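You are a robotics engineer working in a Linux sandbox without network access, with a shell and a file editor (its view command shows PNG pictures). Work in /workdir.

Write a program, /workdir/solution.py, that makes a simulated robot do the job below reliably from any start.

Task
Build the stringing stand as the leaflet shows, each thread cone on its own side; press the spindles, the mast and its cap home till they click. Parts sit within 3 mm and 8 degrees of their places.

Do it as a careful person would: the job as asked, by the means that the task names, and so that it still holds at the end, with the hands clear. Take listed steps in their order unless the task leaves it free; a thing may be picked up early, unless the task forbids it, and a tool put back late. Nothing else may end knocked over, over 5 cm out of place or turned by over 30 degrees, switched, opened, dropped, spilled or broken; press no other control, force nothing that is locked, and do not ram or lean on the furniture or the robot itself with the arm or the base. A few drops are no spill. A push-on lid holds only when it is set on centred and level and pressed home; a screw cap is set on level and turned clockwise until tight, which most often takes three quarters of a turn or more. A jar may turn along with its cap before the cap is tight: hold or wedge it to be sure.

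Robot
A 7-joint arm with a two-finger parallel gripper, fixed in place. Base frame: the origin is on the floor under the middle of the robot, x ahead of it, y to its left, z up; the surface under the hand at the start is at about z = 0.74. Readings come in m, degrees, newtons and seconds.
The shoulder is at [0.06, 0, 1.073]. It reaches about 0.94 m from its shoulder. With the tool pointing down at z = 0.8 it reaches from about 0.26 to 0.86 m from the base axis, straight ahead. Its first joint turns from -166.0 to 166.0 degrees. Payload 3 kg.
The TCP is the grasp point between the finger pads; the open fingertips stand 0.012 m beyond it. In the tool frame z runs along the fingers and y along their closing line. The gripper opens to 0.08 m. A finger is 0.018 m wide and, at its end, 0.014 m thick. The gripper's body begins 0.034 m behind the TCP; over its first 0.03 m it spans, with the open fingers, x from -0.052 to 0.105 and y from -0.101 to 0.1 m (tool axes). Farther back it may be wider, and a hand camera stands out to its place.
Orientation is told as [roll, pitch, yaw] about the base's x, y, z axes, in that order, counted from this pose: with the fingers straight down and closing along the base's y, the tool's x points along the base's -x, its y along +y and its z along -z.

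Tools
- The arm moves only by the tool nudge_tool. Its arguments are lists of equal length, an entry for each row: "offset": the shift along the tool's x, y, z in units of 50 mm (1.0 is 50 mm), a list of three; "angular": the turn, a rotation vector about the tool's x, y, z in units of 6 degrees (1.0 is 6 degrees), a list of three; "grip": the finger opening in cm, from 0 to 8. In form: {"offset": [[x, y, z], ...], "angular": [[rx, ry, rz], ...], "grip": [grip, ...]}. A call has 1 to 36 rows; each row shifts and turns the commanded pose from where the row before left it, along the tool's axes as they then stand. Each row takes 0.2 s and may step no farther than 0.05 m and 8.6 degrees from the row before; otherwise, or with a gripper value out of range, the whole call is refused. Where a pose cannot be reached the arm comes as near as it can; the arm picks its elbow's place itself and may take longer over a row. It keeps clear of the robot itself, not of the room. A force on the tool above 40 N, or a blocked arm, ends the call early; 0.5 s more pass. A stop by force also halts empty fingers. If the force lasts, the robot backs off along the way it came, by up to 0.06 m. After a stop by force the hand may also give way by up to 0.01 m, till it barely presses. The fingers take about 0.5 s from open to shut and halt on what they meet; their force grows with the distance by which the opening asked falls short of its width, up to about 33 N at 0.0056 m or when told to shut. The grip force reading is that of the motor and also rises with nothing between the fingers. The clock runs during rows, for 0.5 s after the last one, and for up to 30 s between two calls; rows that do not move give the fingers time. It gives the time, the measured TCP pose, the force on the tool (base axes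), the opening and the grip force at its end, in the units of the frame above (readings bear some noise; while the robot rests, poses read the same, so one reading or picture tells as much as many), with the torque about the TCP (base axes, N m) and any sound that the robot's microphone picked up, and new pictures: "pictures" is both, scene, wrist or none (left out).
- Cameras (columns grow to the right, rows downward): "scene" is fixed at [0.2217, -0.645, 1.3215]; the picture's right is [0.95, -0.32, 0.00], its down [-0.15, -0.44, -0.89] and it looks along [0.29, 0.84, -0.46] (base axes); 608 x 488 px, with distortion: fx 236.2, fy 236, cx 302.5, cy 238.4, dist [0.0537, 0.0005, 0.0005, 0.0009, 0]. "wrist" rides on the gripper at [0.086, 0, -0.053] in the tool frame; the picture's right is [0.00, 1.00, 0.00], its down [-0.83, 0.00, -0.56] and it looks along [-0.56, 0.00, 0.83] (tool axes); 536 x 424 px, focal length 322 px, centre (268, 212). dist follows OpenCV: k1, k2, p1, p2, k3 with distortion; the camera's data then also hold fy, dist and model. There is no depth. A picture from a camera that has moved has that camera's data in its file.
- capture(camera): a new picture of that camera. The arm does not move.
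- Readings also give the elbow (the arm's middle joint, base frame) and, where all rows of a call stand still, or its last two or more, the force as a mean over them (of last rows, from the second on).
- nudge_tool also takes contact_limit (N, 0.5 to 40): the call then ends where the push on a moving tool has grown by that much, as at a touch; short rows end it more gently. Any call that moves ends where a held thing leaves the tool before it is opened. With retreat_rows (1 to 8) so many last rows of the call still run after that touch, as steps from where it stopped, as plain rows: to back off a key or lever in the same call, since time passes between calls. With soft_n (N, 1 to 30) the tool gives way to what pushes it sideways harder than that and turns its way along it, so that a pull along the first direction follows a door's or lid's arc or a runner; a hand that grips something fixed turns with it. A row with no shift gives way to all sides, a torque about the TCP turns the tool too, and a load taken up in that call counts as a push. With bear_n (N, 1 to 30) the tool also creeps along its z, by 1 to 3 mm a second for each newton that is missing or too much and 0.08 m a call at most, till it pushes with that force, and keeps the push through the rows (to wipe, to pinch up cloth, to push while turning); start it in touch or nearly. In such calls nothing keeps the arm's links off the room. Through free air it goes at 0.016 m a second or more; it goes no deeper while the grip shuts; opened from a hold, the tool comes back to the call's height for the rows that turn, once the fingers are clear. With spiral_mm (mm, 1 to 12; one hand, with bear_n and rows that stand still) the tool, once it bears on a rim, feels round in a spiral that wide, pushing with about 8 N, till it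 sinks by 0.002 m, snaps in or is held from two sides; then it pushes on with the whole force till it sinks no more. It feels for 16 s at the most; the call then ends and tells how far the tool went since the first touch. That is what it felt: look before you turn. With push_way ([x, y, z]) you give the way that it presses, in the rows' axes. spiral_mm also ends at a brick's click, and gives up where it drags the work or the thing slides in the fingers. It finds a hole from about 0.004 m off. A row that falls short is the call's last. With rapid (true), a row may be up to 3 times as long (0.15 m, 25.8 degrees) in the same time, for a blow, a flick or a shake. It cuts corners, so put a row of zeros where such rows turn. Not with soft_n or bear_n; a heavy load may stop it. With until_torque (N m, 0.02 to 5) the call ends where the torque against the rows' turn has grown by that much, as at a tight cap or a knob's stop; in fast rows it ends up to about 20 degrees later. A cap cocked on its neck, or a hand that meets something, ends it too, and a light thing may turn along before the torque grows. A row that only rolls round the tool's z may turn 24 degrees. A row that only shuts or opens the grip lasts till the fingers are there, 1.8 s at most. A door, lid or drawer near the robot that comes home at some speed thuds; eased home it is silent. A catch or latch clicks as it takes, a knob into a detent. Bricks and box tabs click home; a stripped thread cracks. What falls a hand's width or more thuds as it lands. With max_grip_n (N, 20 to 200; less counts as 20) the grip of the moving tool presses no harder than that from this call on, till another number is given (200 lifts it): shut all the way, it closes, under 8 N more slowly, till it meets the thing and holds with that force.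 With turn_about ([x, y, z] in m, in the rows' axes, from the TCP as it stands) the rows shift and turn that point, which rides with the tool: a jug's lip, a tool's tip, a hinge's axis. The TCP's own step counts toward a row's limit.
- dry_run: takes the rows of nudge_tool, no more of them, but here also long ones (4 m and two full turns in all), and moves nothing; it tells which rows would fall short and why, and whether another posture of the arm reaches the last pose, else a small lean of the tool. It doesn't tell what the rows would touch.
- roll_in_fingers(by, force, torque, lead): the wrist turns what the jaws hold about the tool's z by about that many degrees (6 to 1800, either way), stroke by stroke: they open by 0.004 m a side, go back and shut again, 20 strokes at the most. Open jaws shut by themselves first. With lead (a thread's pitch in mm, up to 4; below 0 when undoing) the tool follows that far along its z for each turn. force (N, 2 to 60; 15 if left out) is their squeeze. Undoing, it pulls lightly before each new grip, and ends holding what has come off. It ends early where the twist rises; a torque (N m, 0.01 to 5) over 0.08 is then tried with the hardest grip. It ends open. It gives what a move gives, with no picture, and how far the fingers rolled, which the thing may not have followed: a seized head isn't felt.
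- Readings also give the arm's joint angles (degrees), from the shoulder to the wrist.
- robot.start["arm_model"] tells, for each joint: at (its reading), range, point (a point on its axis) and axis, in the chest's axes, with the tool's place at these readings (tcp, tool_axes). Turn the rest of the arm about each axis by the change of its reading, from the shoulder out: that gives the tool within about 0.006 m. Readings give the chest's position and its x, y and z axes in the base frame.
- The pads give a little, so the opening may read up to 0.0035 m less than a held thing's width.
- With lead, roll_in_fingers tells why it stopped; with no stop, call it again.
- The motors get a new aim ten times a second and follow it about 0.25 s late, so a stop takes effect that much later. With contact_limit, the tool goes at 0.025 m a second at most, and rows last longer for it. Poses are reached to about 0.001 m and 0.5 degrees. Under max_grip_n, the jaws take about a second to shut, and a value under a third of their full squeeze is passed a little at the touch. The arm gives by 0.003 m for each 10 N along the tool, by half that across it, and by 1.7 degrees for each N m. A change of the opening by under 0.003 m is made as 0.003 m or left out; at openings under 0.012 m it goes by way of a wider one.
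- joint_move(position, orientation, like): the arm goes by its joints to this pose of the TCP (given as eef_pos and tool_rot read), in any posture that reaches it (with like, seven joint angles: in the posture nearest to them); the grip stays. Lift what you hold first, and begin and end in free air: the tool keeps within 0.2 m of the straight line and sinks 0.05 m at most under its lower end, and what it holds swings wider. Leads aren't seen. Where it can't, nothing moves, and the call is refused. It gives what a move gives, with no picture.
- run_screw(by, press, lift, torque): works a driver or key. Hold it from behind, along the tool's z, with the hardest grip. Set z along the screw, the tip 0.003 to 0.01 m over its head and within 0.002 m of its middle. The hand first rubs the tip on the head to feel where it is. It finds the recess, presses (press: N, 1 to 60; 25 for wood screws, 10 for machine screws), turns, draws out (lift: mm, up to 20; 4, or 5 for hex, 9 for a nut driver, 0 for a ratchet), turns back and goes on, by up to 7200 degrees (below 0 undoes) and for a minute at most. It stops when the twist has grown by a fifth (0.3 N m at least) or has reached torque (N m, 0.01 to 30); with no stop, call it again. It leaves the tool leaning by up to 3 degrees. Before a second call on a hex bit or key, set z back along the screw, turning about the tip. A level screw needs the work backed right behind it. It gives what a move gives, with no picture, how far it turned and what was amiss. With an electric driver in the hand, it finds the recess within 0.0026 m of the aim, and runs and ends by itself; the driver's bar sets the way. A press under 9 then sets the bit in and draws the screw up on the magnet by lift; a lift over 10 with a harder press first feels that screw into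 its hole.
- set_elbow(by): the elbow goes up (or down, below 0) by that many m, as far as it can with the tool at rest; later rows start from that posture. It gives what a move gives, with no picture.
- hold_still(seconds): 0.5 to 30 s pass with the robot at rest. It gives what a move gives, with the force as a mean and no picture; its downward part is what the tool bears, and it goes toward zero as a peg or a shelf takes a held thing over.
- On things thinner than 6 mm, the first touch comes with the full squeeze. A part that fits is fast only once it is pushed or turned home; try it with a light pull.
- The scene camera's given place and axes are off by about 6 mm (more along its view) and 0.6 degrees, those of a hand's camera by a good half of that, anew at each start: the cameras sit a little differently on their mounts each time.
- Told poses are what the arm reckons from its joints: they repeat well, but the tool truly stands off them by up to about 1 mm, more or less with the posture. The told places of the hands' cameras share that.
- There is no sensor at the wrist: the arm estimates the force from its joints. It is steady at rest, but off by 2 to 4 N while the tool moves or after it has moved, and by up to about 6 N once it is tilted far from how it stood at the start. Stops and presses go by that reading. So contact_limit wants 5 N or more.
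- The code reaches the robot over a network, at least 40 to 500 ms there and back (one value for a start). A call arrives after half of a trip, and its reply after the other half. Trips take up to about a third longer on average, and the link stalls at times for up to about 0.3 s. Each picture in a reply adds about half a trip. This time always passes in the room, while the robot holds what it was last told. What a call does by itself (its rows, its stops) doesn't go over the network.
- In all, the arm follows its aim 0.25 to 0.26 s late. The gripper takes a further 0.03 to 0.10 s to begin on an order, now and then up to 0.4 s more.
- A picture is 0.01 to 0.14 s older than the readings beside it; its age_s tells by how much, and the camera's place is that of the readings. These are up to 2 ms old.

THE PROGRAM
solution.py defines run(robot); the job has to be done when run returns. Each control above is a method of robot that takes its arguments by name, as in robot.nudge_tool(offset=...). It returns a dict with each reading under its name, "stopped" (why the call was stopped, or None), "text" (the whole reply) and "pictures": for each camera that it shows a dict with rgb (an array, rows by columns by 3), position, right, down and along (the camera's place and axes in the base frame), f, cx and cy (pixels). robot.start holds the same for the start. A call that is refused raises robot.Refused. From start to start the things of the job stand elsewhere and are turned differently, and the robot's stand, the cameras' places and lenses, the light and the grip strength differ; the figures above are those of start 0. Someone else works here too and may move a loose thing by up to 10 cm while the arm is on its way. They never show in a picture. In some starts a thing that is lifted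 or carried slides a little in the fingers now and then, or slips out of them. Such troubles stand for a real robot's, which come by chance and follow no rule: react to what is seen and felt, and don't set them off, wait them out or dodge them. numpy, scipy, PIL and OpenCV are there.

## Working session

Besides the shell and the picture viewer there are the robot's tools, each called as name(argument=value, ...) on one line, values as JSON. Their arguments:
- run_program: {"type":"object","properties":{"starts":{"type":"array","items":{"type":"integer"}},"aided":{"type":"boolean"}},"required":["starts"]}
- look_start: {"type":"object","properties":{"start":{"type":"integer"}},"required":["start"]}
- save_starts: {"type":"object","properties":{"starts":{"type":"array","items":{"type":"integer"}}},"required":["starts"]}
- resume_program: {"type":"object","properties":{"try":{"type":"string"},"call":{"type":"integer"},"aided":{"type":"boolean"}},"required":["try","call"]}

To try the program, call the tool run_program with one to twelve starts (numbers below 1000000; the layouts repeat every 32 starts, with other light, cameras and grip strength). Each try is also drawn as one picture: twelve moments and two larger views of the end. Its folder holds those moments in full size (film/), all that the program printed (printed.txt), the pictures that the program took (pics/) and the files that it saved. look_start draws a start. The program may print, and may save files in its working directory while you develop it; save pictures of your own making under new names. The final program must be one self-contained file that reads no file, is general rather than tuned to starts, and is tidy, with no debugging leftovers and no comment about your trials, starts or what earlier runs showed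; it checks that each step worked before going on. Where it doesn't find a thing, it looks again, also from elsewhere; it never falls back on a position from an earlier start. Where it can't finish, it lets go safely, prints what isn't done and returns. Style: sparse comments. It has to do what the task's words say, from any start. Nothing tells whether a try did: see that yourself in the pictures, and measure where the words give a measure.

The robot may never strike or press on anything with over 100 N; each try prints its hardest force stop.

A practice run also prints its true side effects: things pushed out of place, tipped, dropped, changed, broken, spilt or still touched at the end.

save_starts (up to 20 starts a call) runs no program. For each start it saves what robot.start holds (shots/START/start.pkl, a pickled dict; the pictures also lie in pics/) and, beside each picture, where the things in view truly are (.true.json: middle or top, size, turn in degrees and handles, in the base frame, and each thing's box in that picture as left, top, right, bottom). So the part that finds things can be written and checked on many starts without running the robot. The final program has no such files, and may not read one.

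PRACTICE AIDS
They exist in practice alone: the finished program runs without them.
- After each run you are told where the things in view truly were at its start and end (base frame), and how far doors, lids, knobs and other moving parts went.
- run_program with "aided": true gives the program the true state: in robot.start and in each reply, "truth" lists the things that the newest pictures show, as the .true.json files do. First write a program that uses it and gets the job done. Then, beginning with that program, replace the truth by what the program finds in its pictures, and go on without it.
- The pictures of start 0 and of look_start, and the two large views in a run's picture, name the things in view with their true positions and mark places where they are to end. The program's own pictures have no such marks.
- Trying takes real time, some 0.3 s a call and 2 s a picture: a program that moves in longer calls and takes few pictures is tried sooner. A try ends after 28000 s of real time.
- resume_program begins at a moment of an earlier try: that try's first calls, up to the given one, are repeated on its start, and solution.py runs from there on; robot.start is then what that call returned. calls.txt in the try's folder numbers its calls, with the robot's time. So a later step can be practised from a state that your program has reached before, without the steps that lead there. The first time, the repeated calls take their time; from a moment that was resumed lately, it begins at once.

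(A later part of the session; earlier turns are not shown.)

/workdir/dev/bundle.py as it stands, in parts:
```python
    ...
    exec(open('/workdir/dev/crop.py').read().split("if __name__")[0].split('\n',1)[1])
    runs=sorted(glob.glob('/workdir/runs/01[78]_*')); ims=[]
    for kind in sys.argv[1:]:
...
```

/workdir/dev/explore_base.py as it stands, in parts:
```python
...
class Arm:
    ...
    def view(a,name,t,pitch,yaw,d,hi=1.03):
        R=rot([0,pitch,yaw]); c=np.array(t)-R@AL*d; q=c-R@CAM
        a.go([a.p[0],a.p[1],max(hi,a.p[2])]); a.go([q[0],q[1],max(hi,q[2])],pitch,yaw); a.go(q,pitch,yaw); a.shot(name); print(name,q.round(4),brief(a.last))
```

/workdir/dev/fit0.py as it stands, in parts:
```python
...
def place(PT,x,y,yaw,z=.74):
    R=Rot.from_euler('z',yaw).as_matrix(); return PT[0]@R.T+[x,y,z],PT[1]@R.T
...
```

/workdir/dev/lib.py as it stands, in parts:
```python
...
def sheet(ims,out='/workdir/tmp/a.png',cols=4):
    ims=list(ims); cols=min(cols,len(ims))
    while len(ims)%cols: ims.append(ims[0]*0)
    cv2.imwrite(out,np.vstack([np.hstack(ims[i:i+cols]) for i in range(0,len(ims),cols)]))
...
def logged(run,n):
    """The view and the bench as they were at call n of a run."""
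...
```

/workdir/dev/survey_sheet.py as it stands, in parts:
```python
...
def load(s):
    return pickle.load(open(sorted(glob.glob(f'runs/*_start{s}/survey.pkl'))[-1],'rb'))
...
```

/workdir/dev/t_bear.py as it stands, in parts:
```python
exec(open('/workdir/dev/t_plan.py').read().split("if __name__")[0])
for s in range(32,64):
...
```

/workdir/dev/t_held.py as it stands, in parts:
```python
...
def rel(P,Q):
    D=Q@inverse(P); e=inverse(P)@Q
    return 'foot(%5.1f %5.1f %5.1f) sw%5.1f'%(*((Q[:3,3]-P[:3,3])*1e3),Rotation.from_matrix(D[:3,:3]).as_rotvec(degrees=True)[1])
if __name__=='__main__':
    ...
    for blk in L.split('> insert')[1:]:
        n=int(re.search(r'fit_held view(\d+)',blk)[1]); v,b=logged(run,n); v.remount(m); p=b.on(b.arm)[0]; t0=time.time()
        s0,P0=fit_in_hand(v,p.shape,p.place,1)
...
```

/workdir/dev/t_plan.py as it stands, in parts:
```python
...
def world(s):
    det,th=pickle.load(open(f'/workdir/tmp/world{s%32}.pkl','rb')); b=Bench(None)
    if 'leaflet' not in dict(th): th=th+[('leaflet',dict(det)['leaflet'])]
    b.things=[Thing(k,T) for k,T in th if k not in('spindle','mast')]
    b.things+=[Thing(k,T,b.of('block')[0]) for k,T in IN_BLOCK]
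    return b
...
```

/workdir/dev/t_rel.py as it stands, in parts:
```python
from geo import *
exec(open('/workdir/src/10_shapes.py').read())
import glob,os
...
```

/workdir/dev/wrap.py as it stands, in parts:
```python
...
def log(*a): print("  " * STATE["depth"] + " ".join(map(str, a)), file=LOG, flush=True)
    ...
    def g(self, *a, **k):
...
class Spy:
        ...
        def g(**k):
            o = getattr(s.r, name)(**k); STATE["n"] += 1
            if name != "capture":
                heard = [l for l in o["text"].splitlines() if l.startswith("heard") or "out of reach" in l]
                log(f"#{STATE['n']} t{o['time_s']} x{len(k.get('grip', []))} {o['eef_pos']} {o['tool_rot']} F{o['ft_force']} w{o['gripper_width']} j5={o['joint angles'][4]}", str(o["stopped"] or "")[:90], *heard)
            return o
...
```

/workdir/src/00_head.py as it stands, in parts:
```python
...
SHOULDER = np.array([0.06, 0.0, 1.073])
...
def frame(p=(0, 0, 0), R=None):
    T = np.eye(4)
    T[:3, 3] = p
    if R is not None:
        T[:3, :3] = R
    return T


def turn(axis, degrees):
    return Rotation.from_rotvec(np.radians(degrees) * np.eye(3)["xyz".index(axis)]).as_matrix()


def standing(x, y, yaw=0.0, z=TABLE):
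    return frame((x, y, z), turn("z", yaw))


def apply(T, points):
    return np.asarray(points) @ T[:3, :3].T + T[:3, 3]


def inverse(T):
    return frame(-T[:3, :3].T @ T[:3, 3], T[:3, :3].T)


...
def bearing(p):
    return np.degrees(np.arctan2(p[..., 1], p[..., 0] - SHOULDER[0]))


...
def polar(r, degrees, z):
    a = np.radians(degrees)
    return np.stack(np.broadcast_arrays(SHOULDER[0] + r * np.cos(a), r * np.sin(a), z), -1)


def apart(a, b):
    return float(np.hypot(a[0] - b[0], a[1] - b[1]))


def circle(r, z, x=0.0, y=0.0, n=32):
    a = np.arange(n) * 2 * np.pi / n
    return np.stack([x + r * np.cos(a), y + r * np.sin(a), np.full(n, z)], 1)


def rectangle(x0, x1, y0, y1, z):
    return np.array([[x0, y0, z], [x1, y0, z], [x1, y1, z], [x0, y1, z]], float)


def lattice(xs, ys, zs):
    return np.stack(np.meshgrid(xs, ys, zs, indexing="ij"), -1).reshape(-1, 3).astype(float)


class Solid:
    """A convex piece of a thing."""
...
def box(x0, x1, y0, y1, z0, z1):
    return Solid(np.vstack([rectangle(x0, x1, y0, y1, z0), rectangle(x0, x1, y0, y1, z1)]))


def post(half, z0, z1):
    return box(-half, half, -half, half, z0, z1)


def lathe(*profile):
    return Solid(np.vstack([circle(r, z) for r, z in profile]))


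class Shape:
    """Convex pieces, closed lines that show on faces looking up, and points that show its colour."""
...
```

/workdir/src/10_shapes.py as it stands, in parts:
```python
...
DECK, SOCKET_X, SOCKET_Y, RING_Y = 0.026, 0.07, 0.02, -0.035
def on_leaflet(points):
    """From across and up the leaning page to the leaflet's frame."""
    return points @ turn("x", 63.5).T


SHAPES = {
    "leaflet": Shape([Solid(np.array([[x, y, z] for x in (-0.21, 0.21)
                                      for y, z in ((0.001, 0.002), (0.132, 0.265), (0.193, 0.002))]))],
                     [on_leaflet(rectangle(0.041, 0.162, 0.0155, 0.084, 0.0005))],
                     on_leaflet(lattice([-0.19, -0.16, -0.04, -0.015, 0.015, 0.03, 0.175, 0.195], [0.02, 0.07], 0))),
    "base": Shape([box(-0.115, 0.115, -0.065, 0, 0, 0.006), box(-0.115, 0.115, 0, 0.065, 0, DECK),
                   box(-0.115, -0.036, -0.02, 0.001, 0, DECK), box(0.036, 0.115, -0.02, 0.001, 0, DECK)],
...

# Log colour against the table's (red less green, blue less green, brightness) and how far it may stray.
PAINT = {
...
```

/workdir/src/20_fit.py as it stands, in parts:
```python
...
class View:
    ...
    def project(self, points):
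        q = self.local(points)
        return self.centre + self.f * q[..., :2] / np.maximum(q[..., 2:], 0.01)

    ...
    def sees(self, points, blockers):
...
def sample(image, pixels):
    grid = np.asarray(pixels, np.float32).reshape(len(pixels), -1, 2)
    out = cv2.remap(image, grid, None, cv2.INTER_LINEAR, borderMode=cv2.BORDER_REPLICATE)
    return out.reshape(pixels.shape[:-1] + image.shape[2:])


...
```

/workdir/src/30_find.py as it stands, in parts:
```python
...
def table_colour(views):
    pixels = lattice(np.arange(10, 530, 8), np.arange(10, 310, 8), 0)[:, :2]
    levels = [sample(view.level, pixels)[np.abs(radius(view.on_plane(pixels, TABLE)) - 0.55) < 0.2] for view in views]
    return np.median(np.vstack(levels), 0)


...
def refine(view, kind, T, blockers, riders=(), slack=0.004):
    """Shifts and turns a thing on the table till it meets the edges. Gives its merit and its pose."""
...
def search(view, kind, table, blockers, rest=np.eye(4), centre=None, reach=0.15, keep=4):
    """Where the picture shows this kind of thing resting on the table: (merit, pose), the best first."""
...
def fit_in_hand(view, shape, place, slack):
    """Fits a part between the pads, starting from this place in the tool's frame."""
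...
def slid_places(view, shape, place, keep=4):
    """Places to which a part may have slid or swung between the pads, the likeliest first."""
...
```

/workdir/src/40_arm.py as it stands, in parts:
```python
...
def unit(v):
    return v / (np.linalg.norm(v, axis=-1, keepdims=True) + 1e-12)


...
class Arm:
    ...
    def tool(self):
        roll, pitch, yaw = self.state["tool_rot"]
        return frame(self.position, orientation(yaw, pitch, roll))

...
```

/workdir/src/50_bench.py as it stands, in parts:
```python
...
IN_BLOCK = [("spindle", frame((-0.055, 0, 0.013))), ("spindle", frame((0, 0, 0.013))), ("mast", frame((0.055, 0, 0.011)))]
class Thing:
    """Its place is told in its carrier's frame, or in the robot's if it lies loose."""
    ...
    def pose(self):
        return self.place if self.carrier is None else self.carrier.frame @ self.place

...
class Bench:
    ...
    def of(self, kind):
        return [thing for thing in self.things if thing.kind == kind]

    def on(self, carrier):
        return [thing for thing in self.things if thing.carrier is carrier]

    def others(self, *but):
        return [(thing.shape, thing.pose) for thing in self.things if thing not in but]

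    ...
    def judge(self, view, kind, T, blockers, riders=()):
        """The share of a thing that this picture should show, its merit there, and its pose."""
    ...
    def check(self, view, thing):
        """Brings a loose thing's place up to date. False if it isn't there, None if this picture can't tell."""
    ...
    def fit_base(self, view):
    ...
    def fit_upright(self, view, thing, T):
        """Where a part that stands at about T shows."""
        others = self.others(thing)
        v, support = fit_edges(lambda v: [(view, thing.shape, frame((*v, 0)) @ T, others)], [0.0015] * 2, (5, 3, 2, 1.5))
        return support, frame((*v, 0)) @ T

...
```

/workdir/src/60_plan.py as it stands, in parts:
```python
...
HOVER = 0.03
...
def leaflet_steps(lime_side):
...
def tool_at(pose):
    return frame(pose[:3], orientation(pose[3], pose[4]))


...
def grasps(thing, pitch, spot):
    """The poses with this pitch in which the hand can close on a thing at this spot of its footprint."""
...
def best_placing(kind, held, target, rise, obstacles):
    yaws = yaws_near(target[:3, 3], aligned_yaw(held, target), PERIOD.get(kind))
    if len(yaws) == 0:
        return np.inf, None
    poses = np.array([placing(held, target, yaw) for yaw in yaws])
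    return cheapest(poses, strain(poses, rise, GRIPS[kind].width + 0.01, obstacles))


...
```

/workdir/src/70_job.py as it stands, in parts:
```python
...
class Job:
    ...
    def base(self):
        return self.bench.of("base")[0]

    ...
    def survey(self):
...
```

View /workdir/tmp/cup.png

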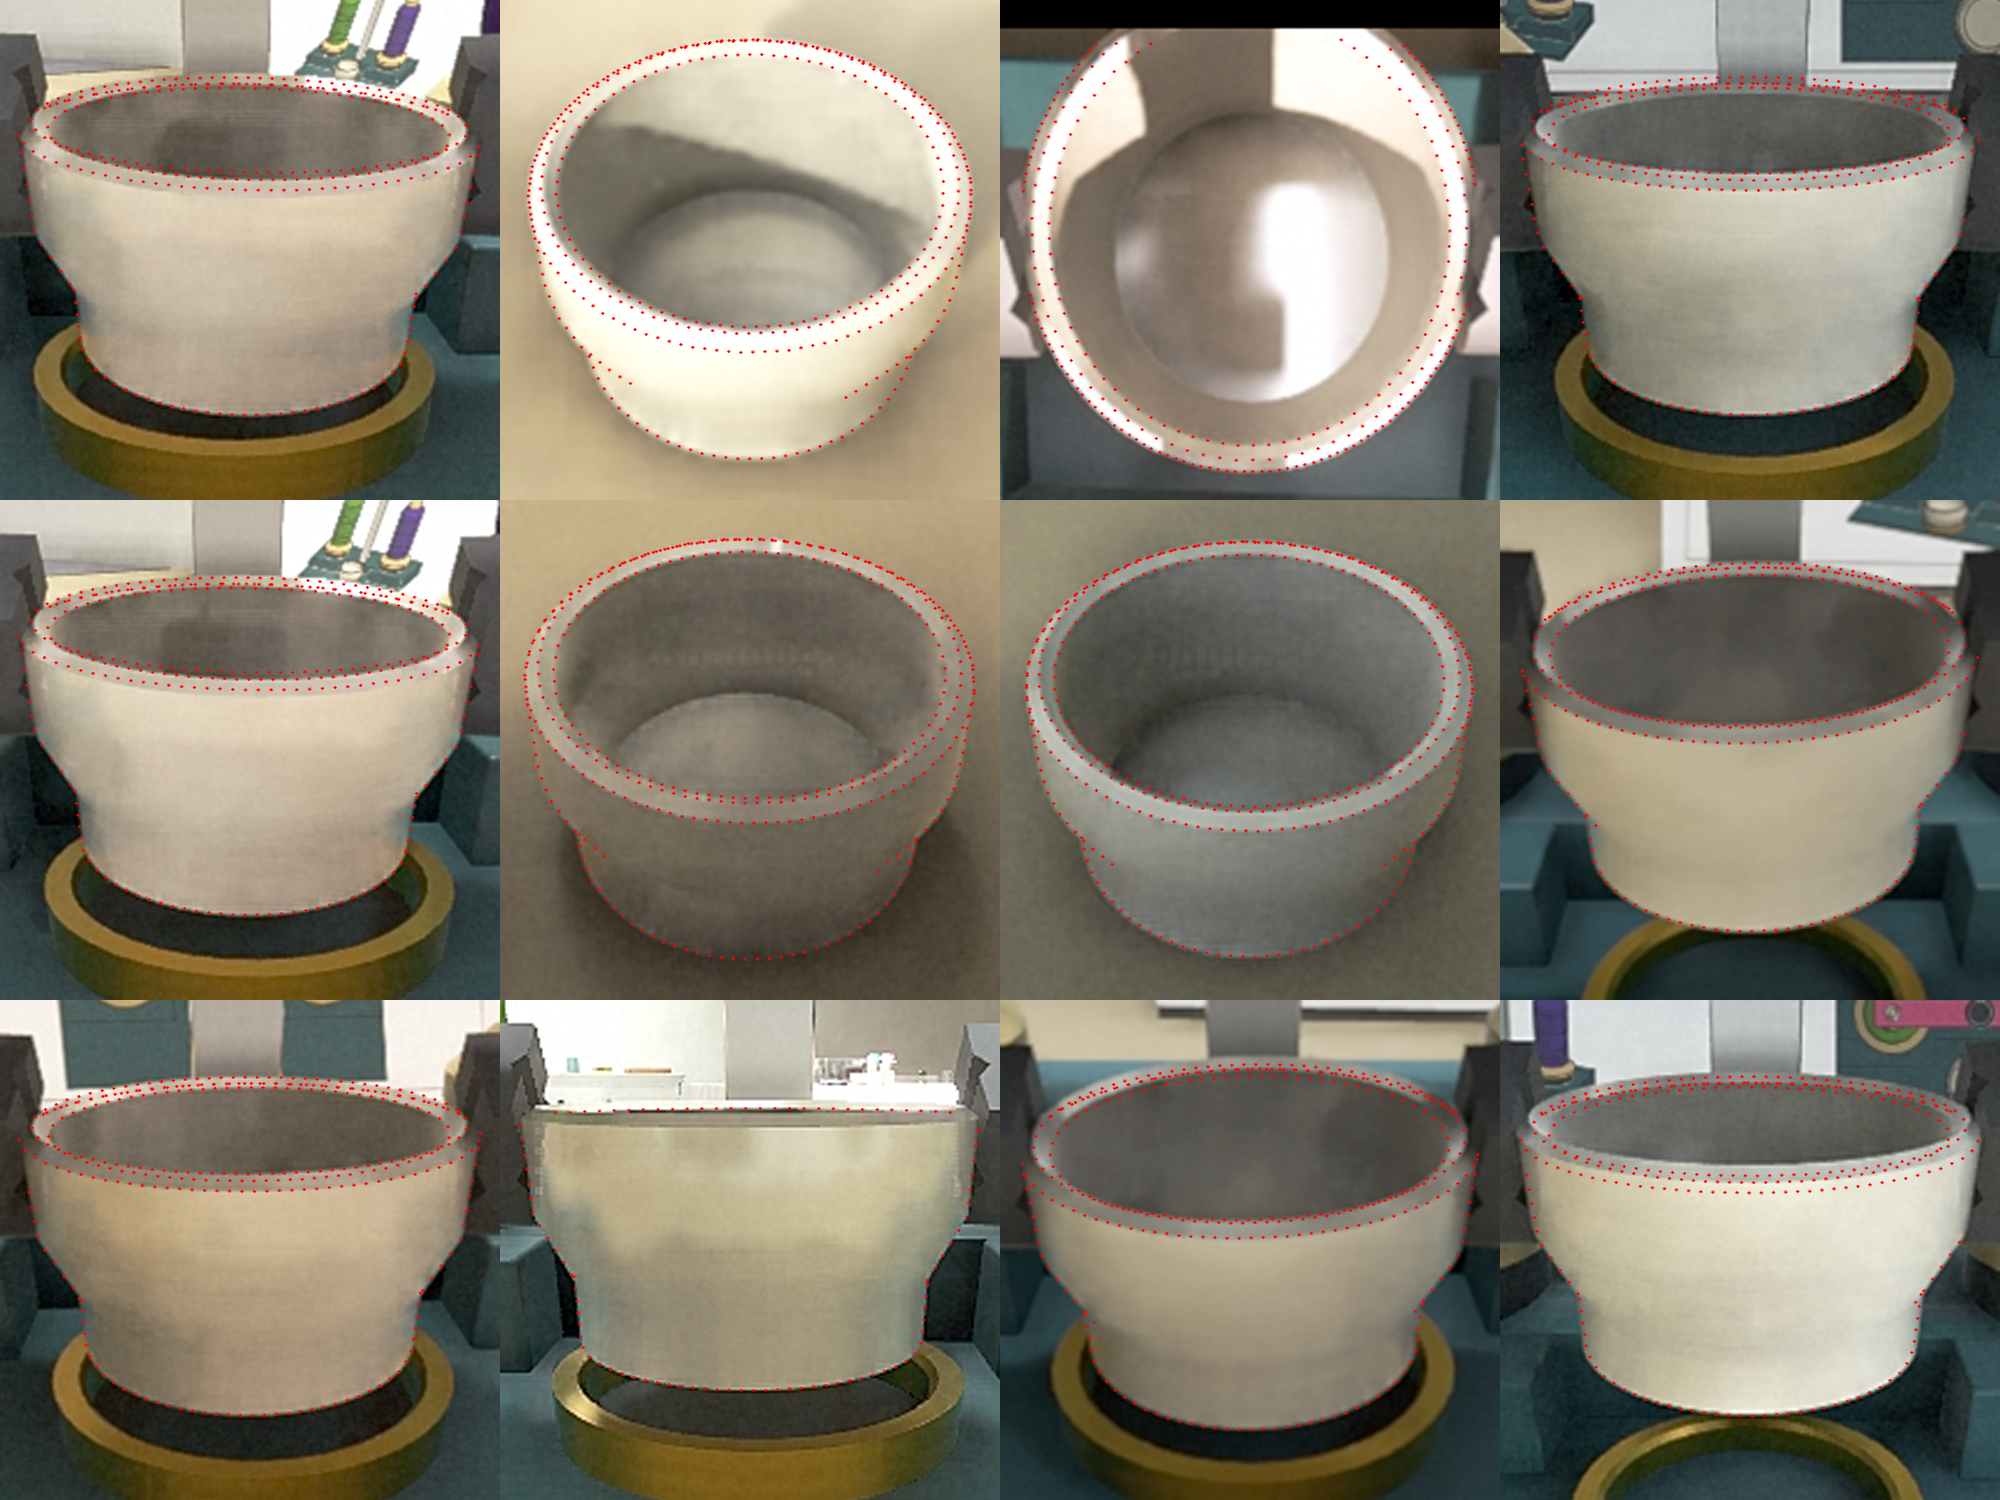

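```bash
cd /workdir && python3 - <<'E'
s=open('src/10_shapes.py').read()
i=s.index('    "base": Shape('); j=s.index('# Log colour')
s=s[:i]+'''    "base": Shape([box(-0.115, 0.115, -0.065, 0.065, 0.001, 0.0068), box(-0.115, 0.115, 0, 0.065, 0.001, DECK),
                   box(-0.115, -0.0363, -0.0198, 0.001, 0.001, DECK), box(0.0363, 0.115, -0.0198, 0.001, 0.001, DECK),
                   Solid(np.vstack([circle(0.0272, z, 0, RING_Y) for z in (0.0068, 0.0153)]))],
                  [np.array([[side * x, y, DECK] for side in (-1, 1)
                             for x, y in [(0.115, 0.065), (0.115, -0.0198), (0.0363, -0.0198), (0.0363, 0)][::side]]),
                   rectangle(-0.0053, 0.0053, SOCKET_Y - 0.0053, SOCKET_Y + 0.0053, DECK)]
                  + [circle(0.0048, DECK, side * SOCKET_X, SOCKET_Y, 16) for side in (-1, 1)]
                  + [circle(r, 0.0153, 0, RING_Y) for r in (0.0272, 0.0236)],
                  lattice([-0.1, -0.045, 0.045, 0.1], [-0.05, 0, 0.05], 0.005)),
    "block": Shape([box(-0.085, 0.085, -0.035, 0.035, 0, 0.028)], [rectangle(-0.085, 0.085, -0.035, 0.035, 0.028)],
                   lattice([-0.072, -0.028, 0.028, 0.072], [-0.022, 0, 0.022], 0.024)),
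    "spindle": Shape([lathe((0.003, 0), (0.0044, 0.002), (0.0044, 0.0153)),
                      lathe((0.0066, 0.0153), (0.0066, 0.093), (0.003, 0.1013))], [circle(0.003, 0.1013, n=12)],
                     lattice(0, 0, np.linspace(0.025, 0.09, 6))),
    "mast": Shape([post(0.0046, 0, 0.017), post(0.0073, 0.017, 0.1778), post(0.005, 0.1778, 0.1878),
                   lathe((0.0036, 0.1878), (0.0036, 0.197), (0.0027, 0.199))],
                  [rectangle(-0.0073, 0.0073, -0.0073, 0.0073, 0.1778), rectangle(-0.005, 0.005, -0.005, 0.005, 0.1878)],
                  lattice(0, 0, np.linspace(0.025, 0.17, 8))),
    "seat": Shape([lathe((0.0279, 0), (0.0281, 0.01)), lathe((0.0177, 0.01), (0.0097, 0.0216))],
                  [circle(0.0281, 0.01), circle(0.0072, 0.0216, n=16)], circle(0.02, 0.008, n=10)),
    "arm": Shape([box(-0.085, 0.085, -0.011, 0.011, 0, 0.012)],
                 [rectangle(-0.0054, 0.0054, -0.0054, 0.0054, 0.012)]
                 + [circle(r, 0.0123, side * SOCKET_X, n=16) for side in (-1, 1) for r in (0.0063, 0.0029)],
                 lattice([-0.055, -0.035, -0.015, 0.015, 0.035, 0.055], [-0.003, 0.003], 0.01)),
    "cap": Shape([lathe((0.012, 0), (0.012, 0.0155), (0.0092, 0.0186))], [circle(0.0092, 0.0186)],
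                 circle(0.005, 0.01, n=6)),
    "cup": Shape([lathe((0.022, 0), (0.022, 0.0108)), lathe((0.0209, 0.006), (0.0259, 0.0157), (0.0261, 0.0261))],
                 [circle(0.0261, 0.0261), circle(0.0246, 0.0272), circle(0.0229, 0.0261)], circle(0.017, 0.016, n=10)),
}
SHAPES["lime"] = SHAPES["violet"] = Shape(
    [lathe((0.0296, 0), (0.0313, 0.0043), (0.023, 0.0146)), lathe((0.0228, 0.0126), (0.0232, 0.0981), (0.0148, 0.11)),
     lathe((0.0148, 0.108), (0.0131, 0.1172))], [circle(0.0131, 0.1172)],
    np.vstack([circle(0.0195, z, n=6) for z in (0.04, 0.07, 0.095)]))

'''+s[j:]
open('src/10_shapes.py','w').write(s)
E
cat dev/t_plan.py; python3 - <<'E'
exec(open('/workdir/dev/lib.py').read())
print(SHAPES['base'].marks[0])
E
time python3 dev/t_plan.py 2>&1 | cut -c1-200 | tail -34
```

```text
exec(open('/workdir/dev/lib.py').read())
def world(s):
    det,th=pickle.load(open(f'/workdir/tmp/world{s%32}.pkl','rb')); b=Bench(None)
    if 'leaflet' not in dict(th): th=th+[('leaflet',dict(det)['leaflet'])]
    b.things=[Thing(k,T) for k,T in th if k not in('spindle','mast')]
    b.things+=[Thing(k,T,b.of('block')[0]) for k,T in IN_BLOCK]
    return b
if __name__=='__main__':
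  for s in map(int,sys.argv[1:]):
    b=world(s); base=b.of('base')[0]; txt=''; t0=time.time()
    for st in leaflet_steps(-1):
        target=frame((0,0,st.drop))@base.pose@st.place; rise=st.entry-st.drop+HOVER
        opts=[(*best_transfer(t,best_grasps(t,b.others(t)),target,rise,b.others(t)),t) for t in b.of(st.kind) if t.carrier is not base]
        c,g,p,t=min(opts,key=lambda o:o[0])
        if c==np.inf:
            gs=best_grasps(t,b.others(t),True); txt+=f' [{st.kind} INF grasps {len(gs)} {[(round(x[0]),int(x[1][4])) for x in gs[:2]]}]'
        else:
            if c>9: txt+=f' {st.kind} {c:.0f}(p{g[4]:.0f} y{g[3]-bearing(g):.0f}/{p[3]-bearing(p):.0f})'
            held=inverse(tool_at(g))@t.pose
            for name,a,z,balls in (('to',np.array([*polar(.52,bearing(g),1.12),bearing(g),15]),raised(g,rise_over(t.kind)),hand_balls(wide_for(t.kind))),
                         ('carry',raised(g,.03),raised(p,rise),np.vstack([hand_balls(GRIPS[t.kind].width),thing_balls(t.shape,held)]))):
                try: plan_route(a,z,balls,b.others(t),.135)
                except Trouble: txt+=f' [{st.kind} NOROUTE {name}]'
        t.place,t.carrier=st.place,base
    print(s,f'{time.time()-t0:.0f}s base r{radius(base.middle):.2f} y{wrap(yaw_of(base.pose)+90-bearing(base.middle)):.0f}',txt,flush=True)
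[[-0.0363  0.      0.026 ]
 [-0.0363 -0.0198  0.026 ]
 [-0.115  -0.0198  0.026 ]
 [-0.115   0.065   0.026 ]
 [ 0.115   0.065   0.026 ]
 [ 0.115  -0.0198  0.026 ]
 [ 0.0363 -0.0198  0.026 ]
 [ 0.0363  0.      0.026 ]]
real	0m0.666s
user	0m0.790s
sys	0m0.082s
```

```bash
cd /workdir && (python3 dev/t_plan.py $(seq 0 15) > tmp/p0.txt 2>&1 & python3 dev/t_plan.py $(seq 16 31) > tmp/p1.txt 2>&1; wait); cat tmp/p0.txt tmp/p1.txt | cut -c1-220
cat > dev/topview.py <<'E'
exec(open('/workdir/dev/t_plan.py').read().split("if __name__")[0])
def top(b,title,S=520):
    im=np.full((S,S,3),255,np.uint8); b0=bearing(b.of('base')[0].middle); R=turn('z',-b0)
    def px(P): q=(P-SHOULDER)@R.T; return np.stack([S/2-q[:,1]*S/1.2,S-(q[:,0]-.0)*S/1.2],1).astype(np.int32)
    for r in(.3,.5,.7,.85): cv2.polylines(im,[px(polar(r,np.linspace(-70,70,40)+b0,0))],False,(210,210,210))
    col=dict(leaflet=(160,160,160),base=(140,120,0),lime=(0,200,0),violet=(200,0,130),arm=(180,100,255),block=(80,140,200),seat=(60,60,60),cap=(0,0,0),cup=(200,200,0),spindle=(0,0,255),mast=(255,0,0))
    for t in b.things:
        for s in t.shape.solids: cv2.polylines(im,[cv2.convexHull(px(apply(t.pose,s.points)))],True,col[t.kind],1,cv2.LINE_AA)
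    cv2.putText(im,title,(5,20),0,.7,(0,0,0),2); return im
if __name__=='__main__': sheet([top(world(int(s)),s) for s in sys.argv[1:]],cols=3)
E
python3 dev/topview.py 6 24 7 22 31 14
```

```text
0 11s base r0.64 y83  cup 17(p-25 y78/84)
1 13s base r0.55 y127  lime 9(p40 y162/18) cup 17(p50 y84/-48)
2 12s base r0.57 y-1  cup 15(p-15 y72/0)
3 14s base r0.64 y9  cup 16(p-20 y0/12)
4 11s base r0.55 y5  cup 15(p-15 y72/6)
5 14s base r0.63 y-173  cup 18(p-25 y84/186)
6 13s base r0.62 y0  [arm INF grasps 2 [(20, 5), (21, -5)]] cup 15(p-20 y90/0)
7 14s base r0.64 y10  [cap INF grasps 0 []] cup 15(p-20 y78/12)
8 13s base r0.60 y-3  cup 16(p-20 y90/-6)
9 11s base r0.66 y140  cup 20(p-30 y72/144)
10 11s base r0.63 y9  cap 12(p25 y-120/96) cup 19(p-25 y-66/12)
11 11s base r0.41 y-83  cup 17(p50 y18/90)
12 10s base r0.46 y-81  cup 18(p50 y78/96)
13 12s base r0.56 y-64  cup 19(p-20 y84/-66)
14 12s base r0.45 y-147  cup 16(p50 y96/30)
15 13s base r0.55 y5  cup 15(p-15 y96/6)
16 12s base r0.49 y58  cup 17(p-25 y66/60)
17 12s base r0.57 y10  cup 15(p-20 y66/12)
18 13s base r0.58 y-76  cup 17(p50 y66/102)
19 15s base r0.56 y105  cup 16(p50 y72/-72)
20 12s base r0.47 y10  seat 12(p45 y150/12) cup 19(p-25 y168/12)
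21 16s base r0.52 y6  cup 15(p-15 y84/6)
22 14s base r0.38 y17  [cup INF grasps 18 [(0, 15), (0, 20)]]
23 10s base r0.60 y-5  cap 9(p25 y186/84) cup 14(p-20 y72/-6)
24 14s base r0.56 y9  [arm INF grasps 0 []] cup 16(p-20 y78/12)
25 14s base r0.61 y-3  cup 23(p-15 y144/-6)
26 14s base r0.62 y-2  cap 13(p5 y-36/84) cup 16(p-15 y60/0)
27 12s base r0.52 y11  cup 15(p-15 y-54/12)
28 11s base r0.45 y162  seat 10(p40 y144/18) cup 16(p50 y60/-18)
29 14s base r0.43 y119  cup 17(p50 y48/-54)
30 15s base r0.46 y-24  cup 18(p-25 y54/-24)
31 14s base r0.75 y162  [cup INF grasps 18 [(0, 15), (0, 20)]]
```

View /workdir/tmp/a.png

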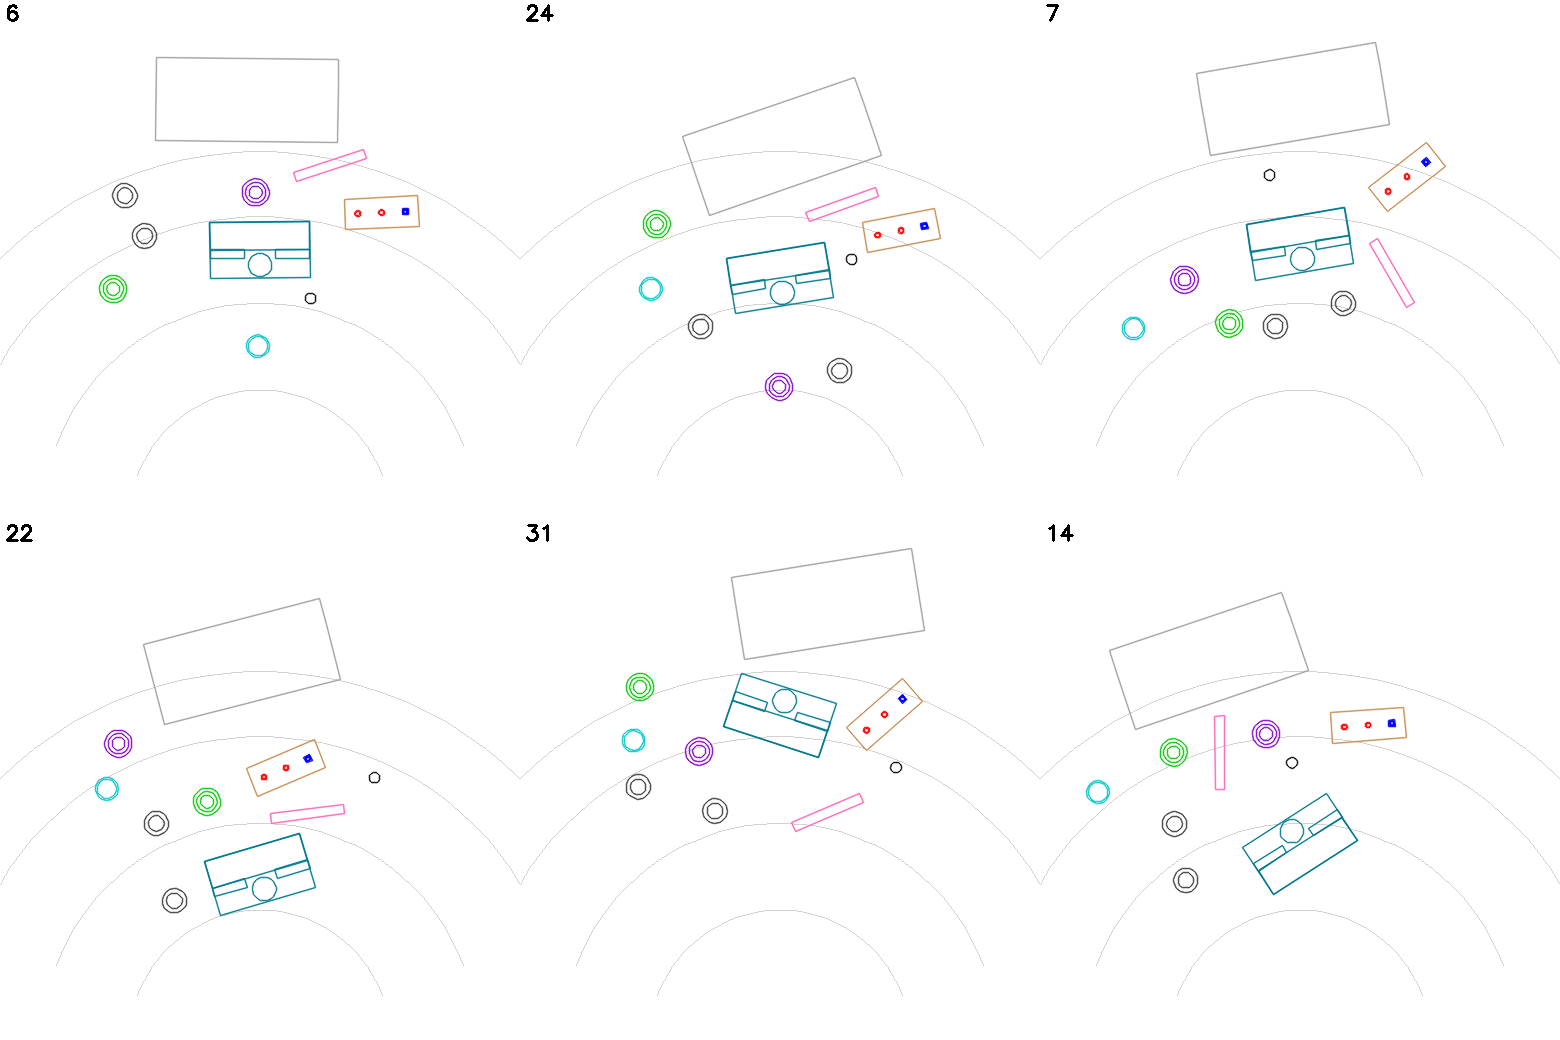

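```bash
cd /workdir && grep -h -B1 -A0 "find_again" runs/018_start{8,9,10,11,12,13,14,15,16,17,18}/log.txt runs/017*/log.txt | cut -c1-140 | grep -v "^--" | head -40; grep -h calibrate runs/01[78]*/log.txt | awk '{printf "%s ", $NF}'; echo; for s in 8 12 14; do grep -B3 -m1 "heard" runs/018_start$s/log.txt | cut -c1-150; done
```

```text
    locate (view199) arm -> (0.4511 [0.6257 0.1513 0.7400 y162.9 t0.0])
    find_again (view199) arm[0.6703 0.1926 0.7400 y164.9 t0.0] -> True
    locate (view69) seat -> (0.5837 [0.4737 -0.3381 0.7400 y0.0 t0.0])
    find_again (view69) seat[0.5524 -0.3005 0.7400 y-0.0 t0.0] -> True
    locate (view192) cap -> (0.5347 [0.7700 0.0189 0.7400 y-0.0 t0.0])
    find_again (view192) cap[0.7025 0.0078 0.7400 y-0.0 t0.0] -> True
    locate (view76) cup -> (0.2803 [0.4477 0.7420 0.7400 y0.0 t0.0])
    find_again (view76) cup[0.4470 0.7374 0.7400 y-0.0 t0.0] -> True
    locate (view95) arm -> (0.15 None)
    find_again (view95) arm[0.4914 0.1808 0.7400 y75.7 t0.0] -> False
    locate (view133) arm -> (0.15 None)
    find_again (view133) arm[0.4914 0.1808 0.7400 y75.7 t0.0] -> False
    locate (view116) arm -> (0.4887 [0.4809 -0.0150 0.7400 y107.8 t0.0])
    find_again (view116) arm[0.4743 -0.0166 0.7400 y107.7 t0.0] -> True
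0.6618 0.6338 0.6719 0.6951 0.5736 0.6832 0.6614 0.6717 0.648 0.704 0.7058 0.6833 0.6836 0.1223 0.7203 0.727 
  > press 
    #37 t87.1 x2 [0.6863, -0.0283, 0.8311] [0.2, 15.4, 15.4] F[-1.3, -0.2, 6.3] w0.0125 j5=5.4 
    #38 t88.0 x2 [0.6864, -0.0285, 0.831] [0.3, 15.3, 15.5] F[-1.5, 0.6, 10.1] w0.0125 j5=5.5 
    #39 t89.0 x2 [0.6863, -0.0285, 0.8301] [0.2, 15.2, 15.4] F[-4.8, 2.3, 14.7] w0.0125 j5=5.5  heard: snap
  > press 
    #37 t92.2 x2 [0.5174, 0.2689, 0.8311] [-0.1, 15.4, 48.5] F[-0.8, -2.4, 7.5] w0.0122 j5=12.1 
    #38 t93.2 x2 [0.5177, 0.2694, 0.8308] [-0.1, 15.6, 48.5] F[-2.3, -3.0, 14.9] w0.0122 j5=12.1 
    #39 t94.1 x2 [0.5174, 0.269, 0.8302] [-0.1, 15.2, 48.5] F[-6.3, -5.9, 20.7] w0.0122 j5=12.2  heard: snap
    #35 t81.9 x3 [0.2241, -0.451, 0.8318] [0.1, 14.6, -51.8] F[1.9, 1.3, 0.5] w0.0126 j5=19.5 
  > press 
    #36 t83.0 x2 [0.2243, -0.4514, 0.8315] [0.2, 14.8, -51.8] F[0.3, 3.4, 9.5] w0.0126 j5=19.6 
    #37 t84.0 x2 [0.2244, -0.4513, 0.8305] [0.0, 14.5, -51.8] F[-1.2, 5.3, 16.1] w0.0126 j5=19.7  heard: snap
```

```bash
cd /workdir && cat > dev/t_cupmap.py <<'E'
exec(open('/workdir/dev/lib.py').read())
steps=leaflet_steps(-1); st=steps[-1]
cup=Thing('cup',standing(.5,.4))
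helds=[(p,inverse(tool_at(g))@cup.pose) for p in np.arange(-35,61,5.) for g in grasps(cup,p,(0,0))[:1]]
print('     '+' '.join('%6d'%y for y in range(-180,180,20)))
for r in np.arange(.30,.80,.03):
    row=[]
    for y in range(-180,180,20):
        B=standing(.06+r,0,y-90); obs=[(SHAPES['base'],B)]+[(SHAPES[s.kind],B@s.place) for s in steps[:-1]]
        c,p=min((best_placing('cup',h,B@st.place,st.entry+HOVER,obs)[0],p) for p,h in helds if p<-5 or p>35)
        row.append('     .' if c==np.inf else '%2.0f/%+03d'%(c,p))
    print('%.2f '%r+' '.join(row),flush=True)
E
python3 dev/t_cupmap.py
```

```text
       -180   -160   -140   -120   -100    -80    -60    -40    -20      0     20     40     60     80    100    120    140    160
0.30 11/+55 11/+55 11/+55 12/+55 13/+55 16/+55      .      .      .      .      .      . 22/-25 15/-30 13/+55 12/+55 12/+55 12/+55
0.33 11/+55 12/+55 12/+55 12/+55 13/+55 16/+55      .      .      .      .      .      . 18/-30 15/-30 13/+55 12/+55 12/+55 12/+55
0.36 11/+55 12/+55 12/+55 12/+55 13/+55 16/+55      .      .      . 21/-10      .      . 17/-30 14/-30 14/+55 13/+55 12/+55 12/+55
0.39 11/+55 12/+55 12/+55 13/+55 14/+55 15/+55      . 22/-15      . 17/-15      . 22/-15 16/-30 13/-30 14/+55 13/+55 12/+55 12/+55
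0.42 11/+55 12/+55 12/+55 13/+55 13/+55 14/+55      . 17/-20 20/-25 16/-15 19/-25 17/-20 15/-30 13/-30 14/+55 13/+55 12/+55 12/+55
0.45 11/+55 12/+55 12/+55 13/+55 13/+55 14/+55 28/-15 14/-20 16/-25 15/-15 15/-25 14/-20 15/-30 13/-30 13/+55 13/+55 12/+55 12/+55
0.48 11/+55 12/+55 12/+55 13/+55 13/+55 13/+55 24/-15 14/-20 14/-25 14/-15 14/-25 14/-25 14/-25 12/-30 13/+55 13/+55 12/+55 12/+55
0.51 11/+55 12/+55 12/+55 13/+55 13/+55 13/+55 21/-20 13/-20 14/-25 14/-15 14/-25 13/-25 13/-25 12/-30 13/+55 13/+55 13/+55 12/+55
0.54 12/+50 12/+55 13/+55 13/+55 13/+55 13/+55 18/-20 12/-20 14/-20 13/-15 14/-20 12/-25 13/-25 12/-30 13/+55 14/+55 13/+55 12/+55
0.57 13/-30 14/+50 13/+55 13/+55 13/+55 13/+55 16/-20 12/-20 14/-20 13/-20 13/-20 11/-25 13/-25 12/-25 13/+55 14/+55 13/+55 13/-30
0.60 13/-30 15/-30 15/+50 13/+55 12/+55 13/+55 15/-20 11/-20 14/-20 12/-20 14/-20 11/-20 13/-25 12/-25 13/+55 14/+55 14/-30 13/-30
0.63 13/-30 15/-30 25/+45 14/+55 12/+55 13/+55 14/-20 11/-20 14/-20 12/-20 13/-20 11/-20 13/-25 12/-25 13/+55 14/+55 14/-30 13/-30
0.66 16/-25 16/-25      . 16/+50 12/+55 13/+55 14/-20 11/-20 13/-20 12/-20 13/-20 11/-20 13/-25 12/-25 12/-30 14/-30 15/-30 15/-25
0.69      .      .      .      . 12/+55 13/+55 13/-20 11/-20 13/-20 11/-20 13/-20 11/-20 13/-25 12/-25 12/-30 14/-30 24/-25      .
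0.72      .      .      .      . 15/+50 13/+55 13/-20 11/-20 13/-20 11/-20 13/-20 11/-20 13/-25 12/-25 12/-25 18/-25      .      .
0.75      .      .      .      .      . 13/+55 13/-20 11/-20 13/-20 11/-20 13/-20 11/-20 12/-20 12/-25 13/-25      .      .      .
0.78      .      .      .      .      . 14/-20 12/-20 11/-20 13/-20 11/-20 13/-20 11/-20 12/-20 12/-25      .      .      .      .
```

```bash
cd /workdir && cat > dev/t_held2.py <<'E'
exec(open('/workdir/dev/lib.py').read())
import re
def cases(runs):
    for run in runs:
        txt=open(run+'/log.txt').read()
        for blk in txt.split('> pick ')[1:]:
            m=re.findall(r'fit_held view(\d+)',blk); h=re.findall(r'fit_upright view(\d+)',blk); w=re.findall(r' w([\d.]+) j5',blk)
            if m and len(w)>5 and float(w[5])>.004: yield run,int(h[0]),[int(x) for x in m]
if __name__=='__main__':
  runs=[r for r in sorted(glob.glob('/workdir/runs/01[78]_*'))][int(sys.argv[1])::2]
  for run,h,ms in cases(runs):
    v,b=logged(run,ms[0]); part=b.on(b.arm)[0]; g=part.place
    # the grasp-time place again, with the new models
    vh,bh=logged(run,h); t=bh.things[b.things.index(part)]
    s0,T0=max((bh.fit_upright(vh,t,frame((dx,dy,0))@t.pose) for dx,dy in((0,0),(.002,0),(-.002,0),(0,.002),(0,-.002))),key=lambda f:f[0])
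    old=re.search(r'fit_upright view%d .*-> \([\d.e-]+ \[(\S+) (\S+)'%h,open(run+'/log.txt').read())
    d=np.array([T0[0,3]-float(old.group(1)),T0[1,3]-float(old.group(2)),0]); g=frame(vh.tool[:3,:3].T@d*[1,0,1])@g
    s1,p1=fit_in_hand(v,part.shape,g,1)
    s2,p2=max((fit_in_hand(v,part.shape,st,3) for st in slid_places(v,part.shape,p1)),key=lambda f:f[0])
    def dd(p): 
        e=v.tool[:3,:3]@(p[:3,3]-g[:3,3]); x=unit(v.tool[:3,0]*[1,1,0]); return '%5.1f %5.1f %5.1f'%(e@x*1e3,e[2]*1e3,np.degrees(np.arcsin((v.tool[:3,:3]@(p[:3,2]-g[:3,2]))@x)))
    print('%-8s %s:%d hover %.2f tight %.2f %s loose %+.2f %s'%(part.kind,run.split('/')[-1],ms[0],s0,s1,dd(p1),s2-s1,dd(p2)),flush=True)
E
(python3 dev/t_held2.py 0 > tmp/h0.txt & python3 dev/t_held2.py 1 > tmp/h1.txt; wait); cat tmp/h0.txt tmp/h1.txt | sort > tmp/h.txt; python3 - <<'E'
import numpy as np
R=[l.split() for l in open('/workdir/tmp/h.txt')]
for k in sorted({r[0] for r in R}):
    A=np.array([[float(r[i]) for i in(3,5,6,7,8,10,11,12,13)] for r in R if r[0]==k])
    print(k,len(A),'hover min %.2f med %.2f tight min %.2f med %.2f'%(A[:,0].min(),np.median(A[:,0]),A[:,1].min(),np.median(A[:,1])),'dx,dz,sw med',np.median(A[:,2:5],0),'sd',A[:,2:5].std(0).round(1),'loose med',np.median(A[:,5:],0).round(2),'sd',A[:,6:].std(0).round(1))
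for r in R:
    if float(r[10])>.035: print(*r)
E
```

```text
arm 12 hover min 0.46 med 0.72 tight min 0.59 med 0.66 dx,dz,sw med [0.05 0.1  0.  ] sd [0.3 0.4 0.2] loose med [0.   0.05 0.1  0.  ] sd [0.4 0.4 0.2]
cap 13 hover min 0.42 med 0.56 tight min 0.37 med 0.56 dx,dz,sw med [ 0.  -0.2 -0.4] sd [0.7 0.4 0.5] loose med [ 0.  -0.3 -0.2 -0.4] sd [0.4 1.1 0.2]
cup 9 hover min 0.42 med 0.57 tight min 0.55 med 0.60 dx,dz,sw med [ 0.2  0.3 -0.2] sd [0.5 0.4 0.4] loose med [0.  0.3 0.3 0. ] sd [0.6 0.4 0.5]
lime 13 hover min 0.48 med 0.56 tight min 0.51 med 0.67 dx,dz,sw med [ 0.7  0.2 -0.2] sd [0.4 0.3 0.1] loose med [ 0.   0.8  0.4 -0.2] sd [0.4 0.3 0.2]
mast 13 hover min 0.35 med 0.44 tight min 0.23 med 0.53 dx,dz,sw med [0.  0.1 0.2] sd [1.5 0.3 0.5] loose med [ 0.  -0.1  0.1  0.2] sd [1.2 4.8 0.4]
seat 26 hover min 0.49 med 0.59 tight min 0.14 med 0.52 dx,dz,sw med [-0.05 -0.15  0.  ] sd [0.3 0.3 0.5] loose med [ 0.  -0.1 -0.2  0. ] sd [0.3 1.3 0.7]
spindle 30 hover min 0.54 med 0.69 tight min 0.43 med 0.68 dx,dz,sw med [ 0.4   0.   -0.15] sd [0.5 0.2 0.2] loose med [ 0.    0.3  -0.25 -0.1 ] sd [0.6 4.6 0.5]
violet 13 hover min 0.47 med 0.57 tight min 0.14 med 0.66 dx,dz,sw med [ 1.3  0.2 -0.3] sd [0.5 0.3 0.2] loose med [ 0.   1.4  0.3 -0.3] sd [2.9 0.6 1.9]
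cap 018_start12:226 hover 0.57 tight 0.37 2.0 -0.9 -2.1 loose +0.17 -1.0 -4.2 0.1
lime 017_start2:114 hover 0.50 tight 0.51 0.7 -0.3 -0.2 loose +0.13 1.0 1.0 -0.7
mast 018_start16:146 hover 0.43 tight 0.23 3.4 -0.2 -1.1 loose +0.19 -0.0 -17.6 0.2
seat 018_start14:95 hover 0.59 tight 0.14 0.5 -0.2 2.0 loose +0.41 -0.9 -6.7 3.4
spindle 017_start1:45 hover 0.61 tight 0.48 0.2 -0.0 -0.1 loose +0.24 -0.3 -17.4 0.1
spindle 018_start18:24 hover 0.63 tight 0.43 -0.6 -0.0 0.1 loose +0.25 -0.7 -19.3 0.1
violet 018_start14:132 hover 0.57 tight 0.14 0.8 0.0 -0.1 loose +0.48 11.8 -1.7 -7.6
```

```bash
cd /workdir && cat > dev/t_thr.py <<'E'
exec(open('/workdir/dev/lib.py').read())
import re,collections
S=collections.defaultdict(list); rng=np.random.default_rng(int(sys.argv[1]))
for run in [r for r in sorted(glob.glob('/workdir/runs/018_*')) if not r.endswith('t5')][int(sys.argv[1])::2]:
    txt=open(run+'/log.txt').read()
    for blk in txt.split('> mount ')[1:]:
        m=re.findall(r'fit_base view(\d+)',blk)
        if m:
            v,b=logged(run,int(m[0])); base=b.of('base')[0]; k=b.on(b.arm)[0].kind; P=base.place
            S['base ok '+k].append(b.fit_base(v)[0])
            for d in(.02,.06):
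                a=rng.uniform(0,6.3); base.place=frame((d*np.cos(a),d*np.sin(a),0))@P; s,T=b.fit_base(v)
                if apart(T[:3,3],P[:3,3])>.004: S['base off %.2f'%d].append(s)
        m=re.search(r'check view(\d+)',blk)
        if m and blk.startswith(('spindle','mast\n')):
            v,b=logged(run,int(m.group(1))); blk_=b.of('block')[0]; b.check(v,blk_)
            for t in b.on(blk_):
                sh,me,T=b.judge(v,t.kind,t.pose,b.others(t)); S['rider merit '+t.kind].append(me); S['rider sup '+t.kind].append(refine(v,t.kind,t.pose,b.others(t),slack=.001)[0])
            for k,pl in IN_BLOCK:
                if all(apart(t.place[:3,3],pl[:3,3])>.01 for t in b.on(blk_)): S['absent sup '+k].append(refine(v,k,blk_.pose@pl,b.others(),slack=.001)[0]); S['absent merit '+k].append(b.judge(v,k,blk_.pose@pl,b.others())[1])
    S['vote'].append(float(re.search(r'lime_side.*-> (\S+)',txt).group(1)))
pickle.dump(dict(S),open(f'/workdir/tmp/thr{sys.argv[1]}.pkl','wb'))
E
(python3 dev/t_thr.py 0 & python3 dev/t_thr.py 1; wait); python3 - <<'E'
import pickle,numpy as np
a,b=[pickle.load(open(f'/workdir/tmp/thr{i}.pkl','rb')) for i in(0,1)]
for k in sorted(set(a)|set(b)):
    x=np.array(a.get(k,[])+b.get(k,[])); print('%-22s'%k,len(x),np.percentile(x,[0,10,50,90,100]).round(2))
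E
```

```text
absent merit spindle   31 [0.   0.   0.   0.01 0.01]
absent sup spindle     31 [0.08 0.1  0.13 0.15 0.18]
base off 0.02          101 [0.04 0.06 0.08 0.19 0.49]
base off 0.06          101 [0.03 0.05 0.07 0.12 0.27]
base ok arm            10 [0.45 0.58 0.7  0.77 0.81]
base ok cap            10 [0.47 0.54 0.6  0.63 0.68]
base ok cup            9 [0.43 0.44 0.49 0.53 0.56]
base ok lime           10 [0.52 0.58 0.63 0.66 0.67]
base ok mast           10 [0.54 0.54 0.58 0.67 0.67]
base ok seat           20 [0.56 0.57 0.65 0.71 0.73]
base ok spindle        22 [0.52 0.57 0.67 0.73 0.74]
base ok violet         10 [0.45 0.45 0.61 0.66 0.67]
rider merit mast       32 [0.11 0.14 0.19 0.25 0.28]
rider merit spindle    33 [0.33 0.37 0.55 0.62 0.7 ]
rider sup mast         32 [0.19 0.24 0.3  0.37 0.4 ]
rider sup spindle      33 [0.44 0.47 0.64 0.68 0.74]
vote                   11 [-75.56 -32.75 -15.27  -1.75   8.11]
```

```bash
cd /workdir && grep -H lime_side runs/01[78]*/log.txt | awk '{split($1,a,"/"); printf "%s %s; ", a[2], $NF}'; cat > dev/leaf3.py <<'E'
exec(open('/workdir/dev/t_plan.py').read().split("if __name__")[0])
ims=[]
for s in range(32,64):
    V,tr=survey(s); b=world(s); table=table_colour(V[:3]); L=b.of('leaflet')[0]
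    best=None
    for v in V:
        sup,T=refine(v,'leaflet',L.pose,b.others(L),slack=.01)
        page=lattice(np.linspace(.03,.175,290),np.linspace(.095,.005,180),0); P=apply(T,on_leaflet(page))
        sc=v.sees(P[::37],b.others(L)).mean()*sup
        if best is None or sc>best[0]: best=(sc,v,P)
    im=sample(best[1].rgb,best[1].project(best[2]).reshape(290,180,2)).transpose(1,0,2)[:,:,::-1].astype(np.uint8).copy()
    cv2.putText(im,str(s%32),(2,18),0,.6,(0,0,255),2); ims.append(im)
sheet(ims,cols=6)
E
python3 dev/leaf3.py
```

```text
017_start1 -17.27; 017_start2 -1.898; 017_start3 -13.58; 017_start4 -18.27; 018_start10 -12.52; 018_start11 -18.06; 018_start12 -15.27; 018_start13 -1.75; 018_start14 -10.35; 018_start15 -13.17; 018_start16 -75.56; 018_start17 8.109; 018_start18 -23.62; 018_start5 -37.51; 018_start8 -32.75; 018_start9 -24.41; 
```

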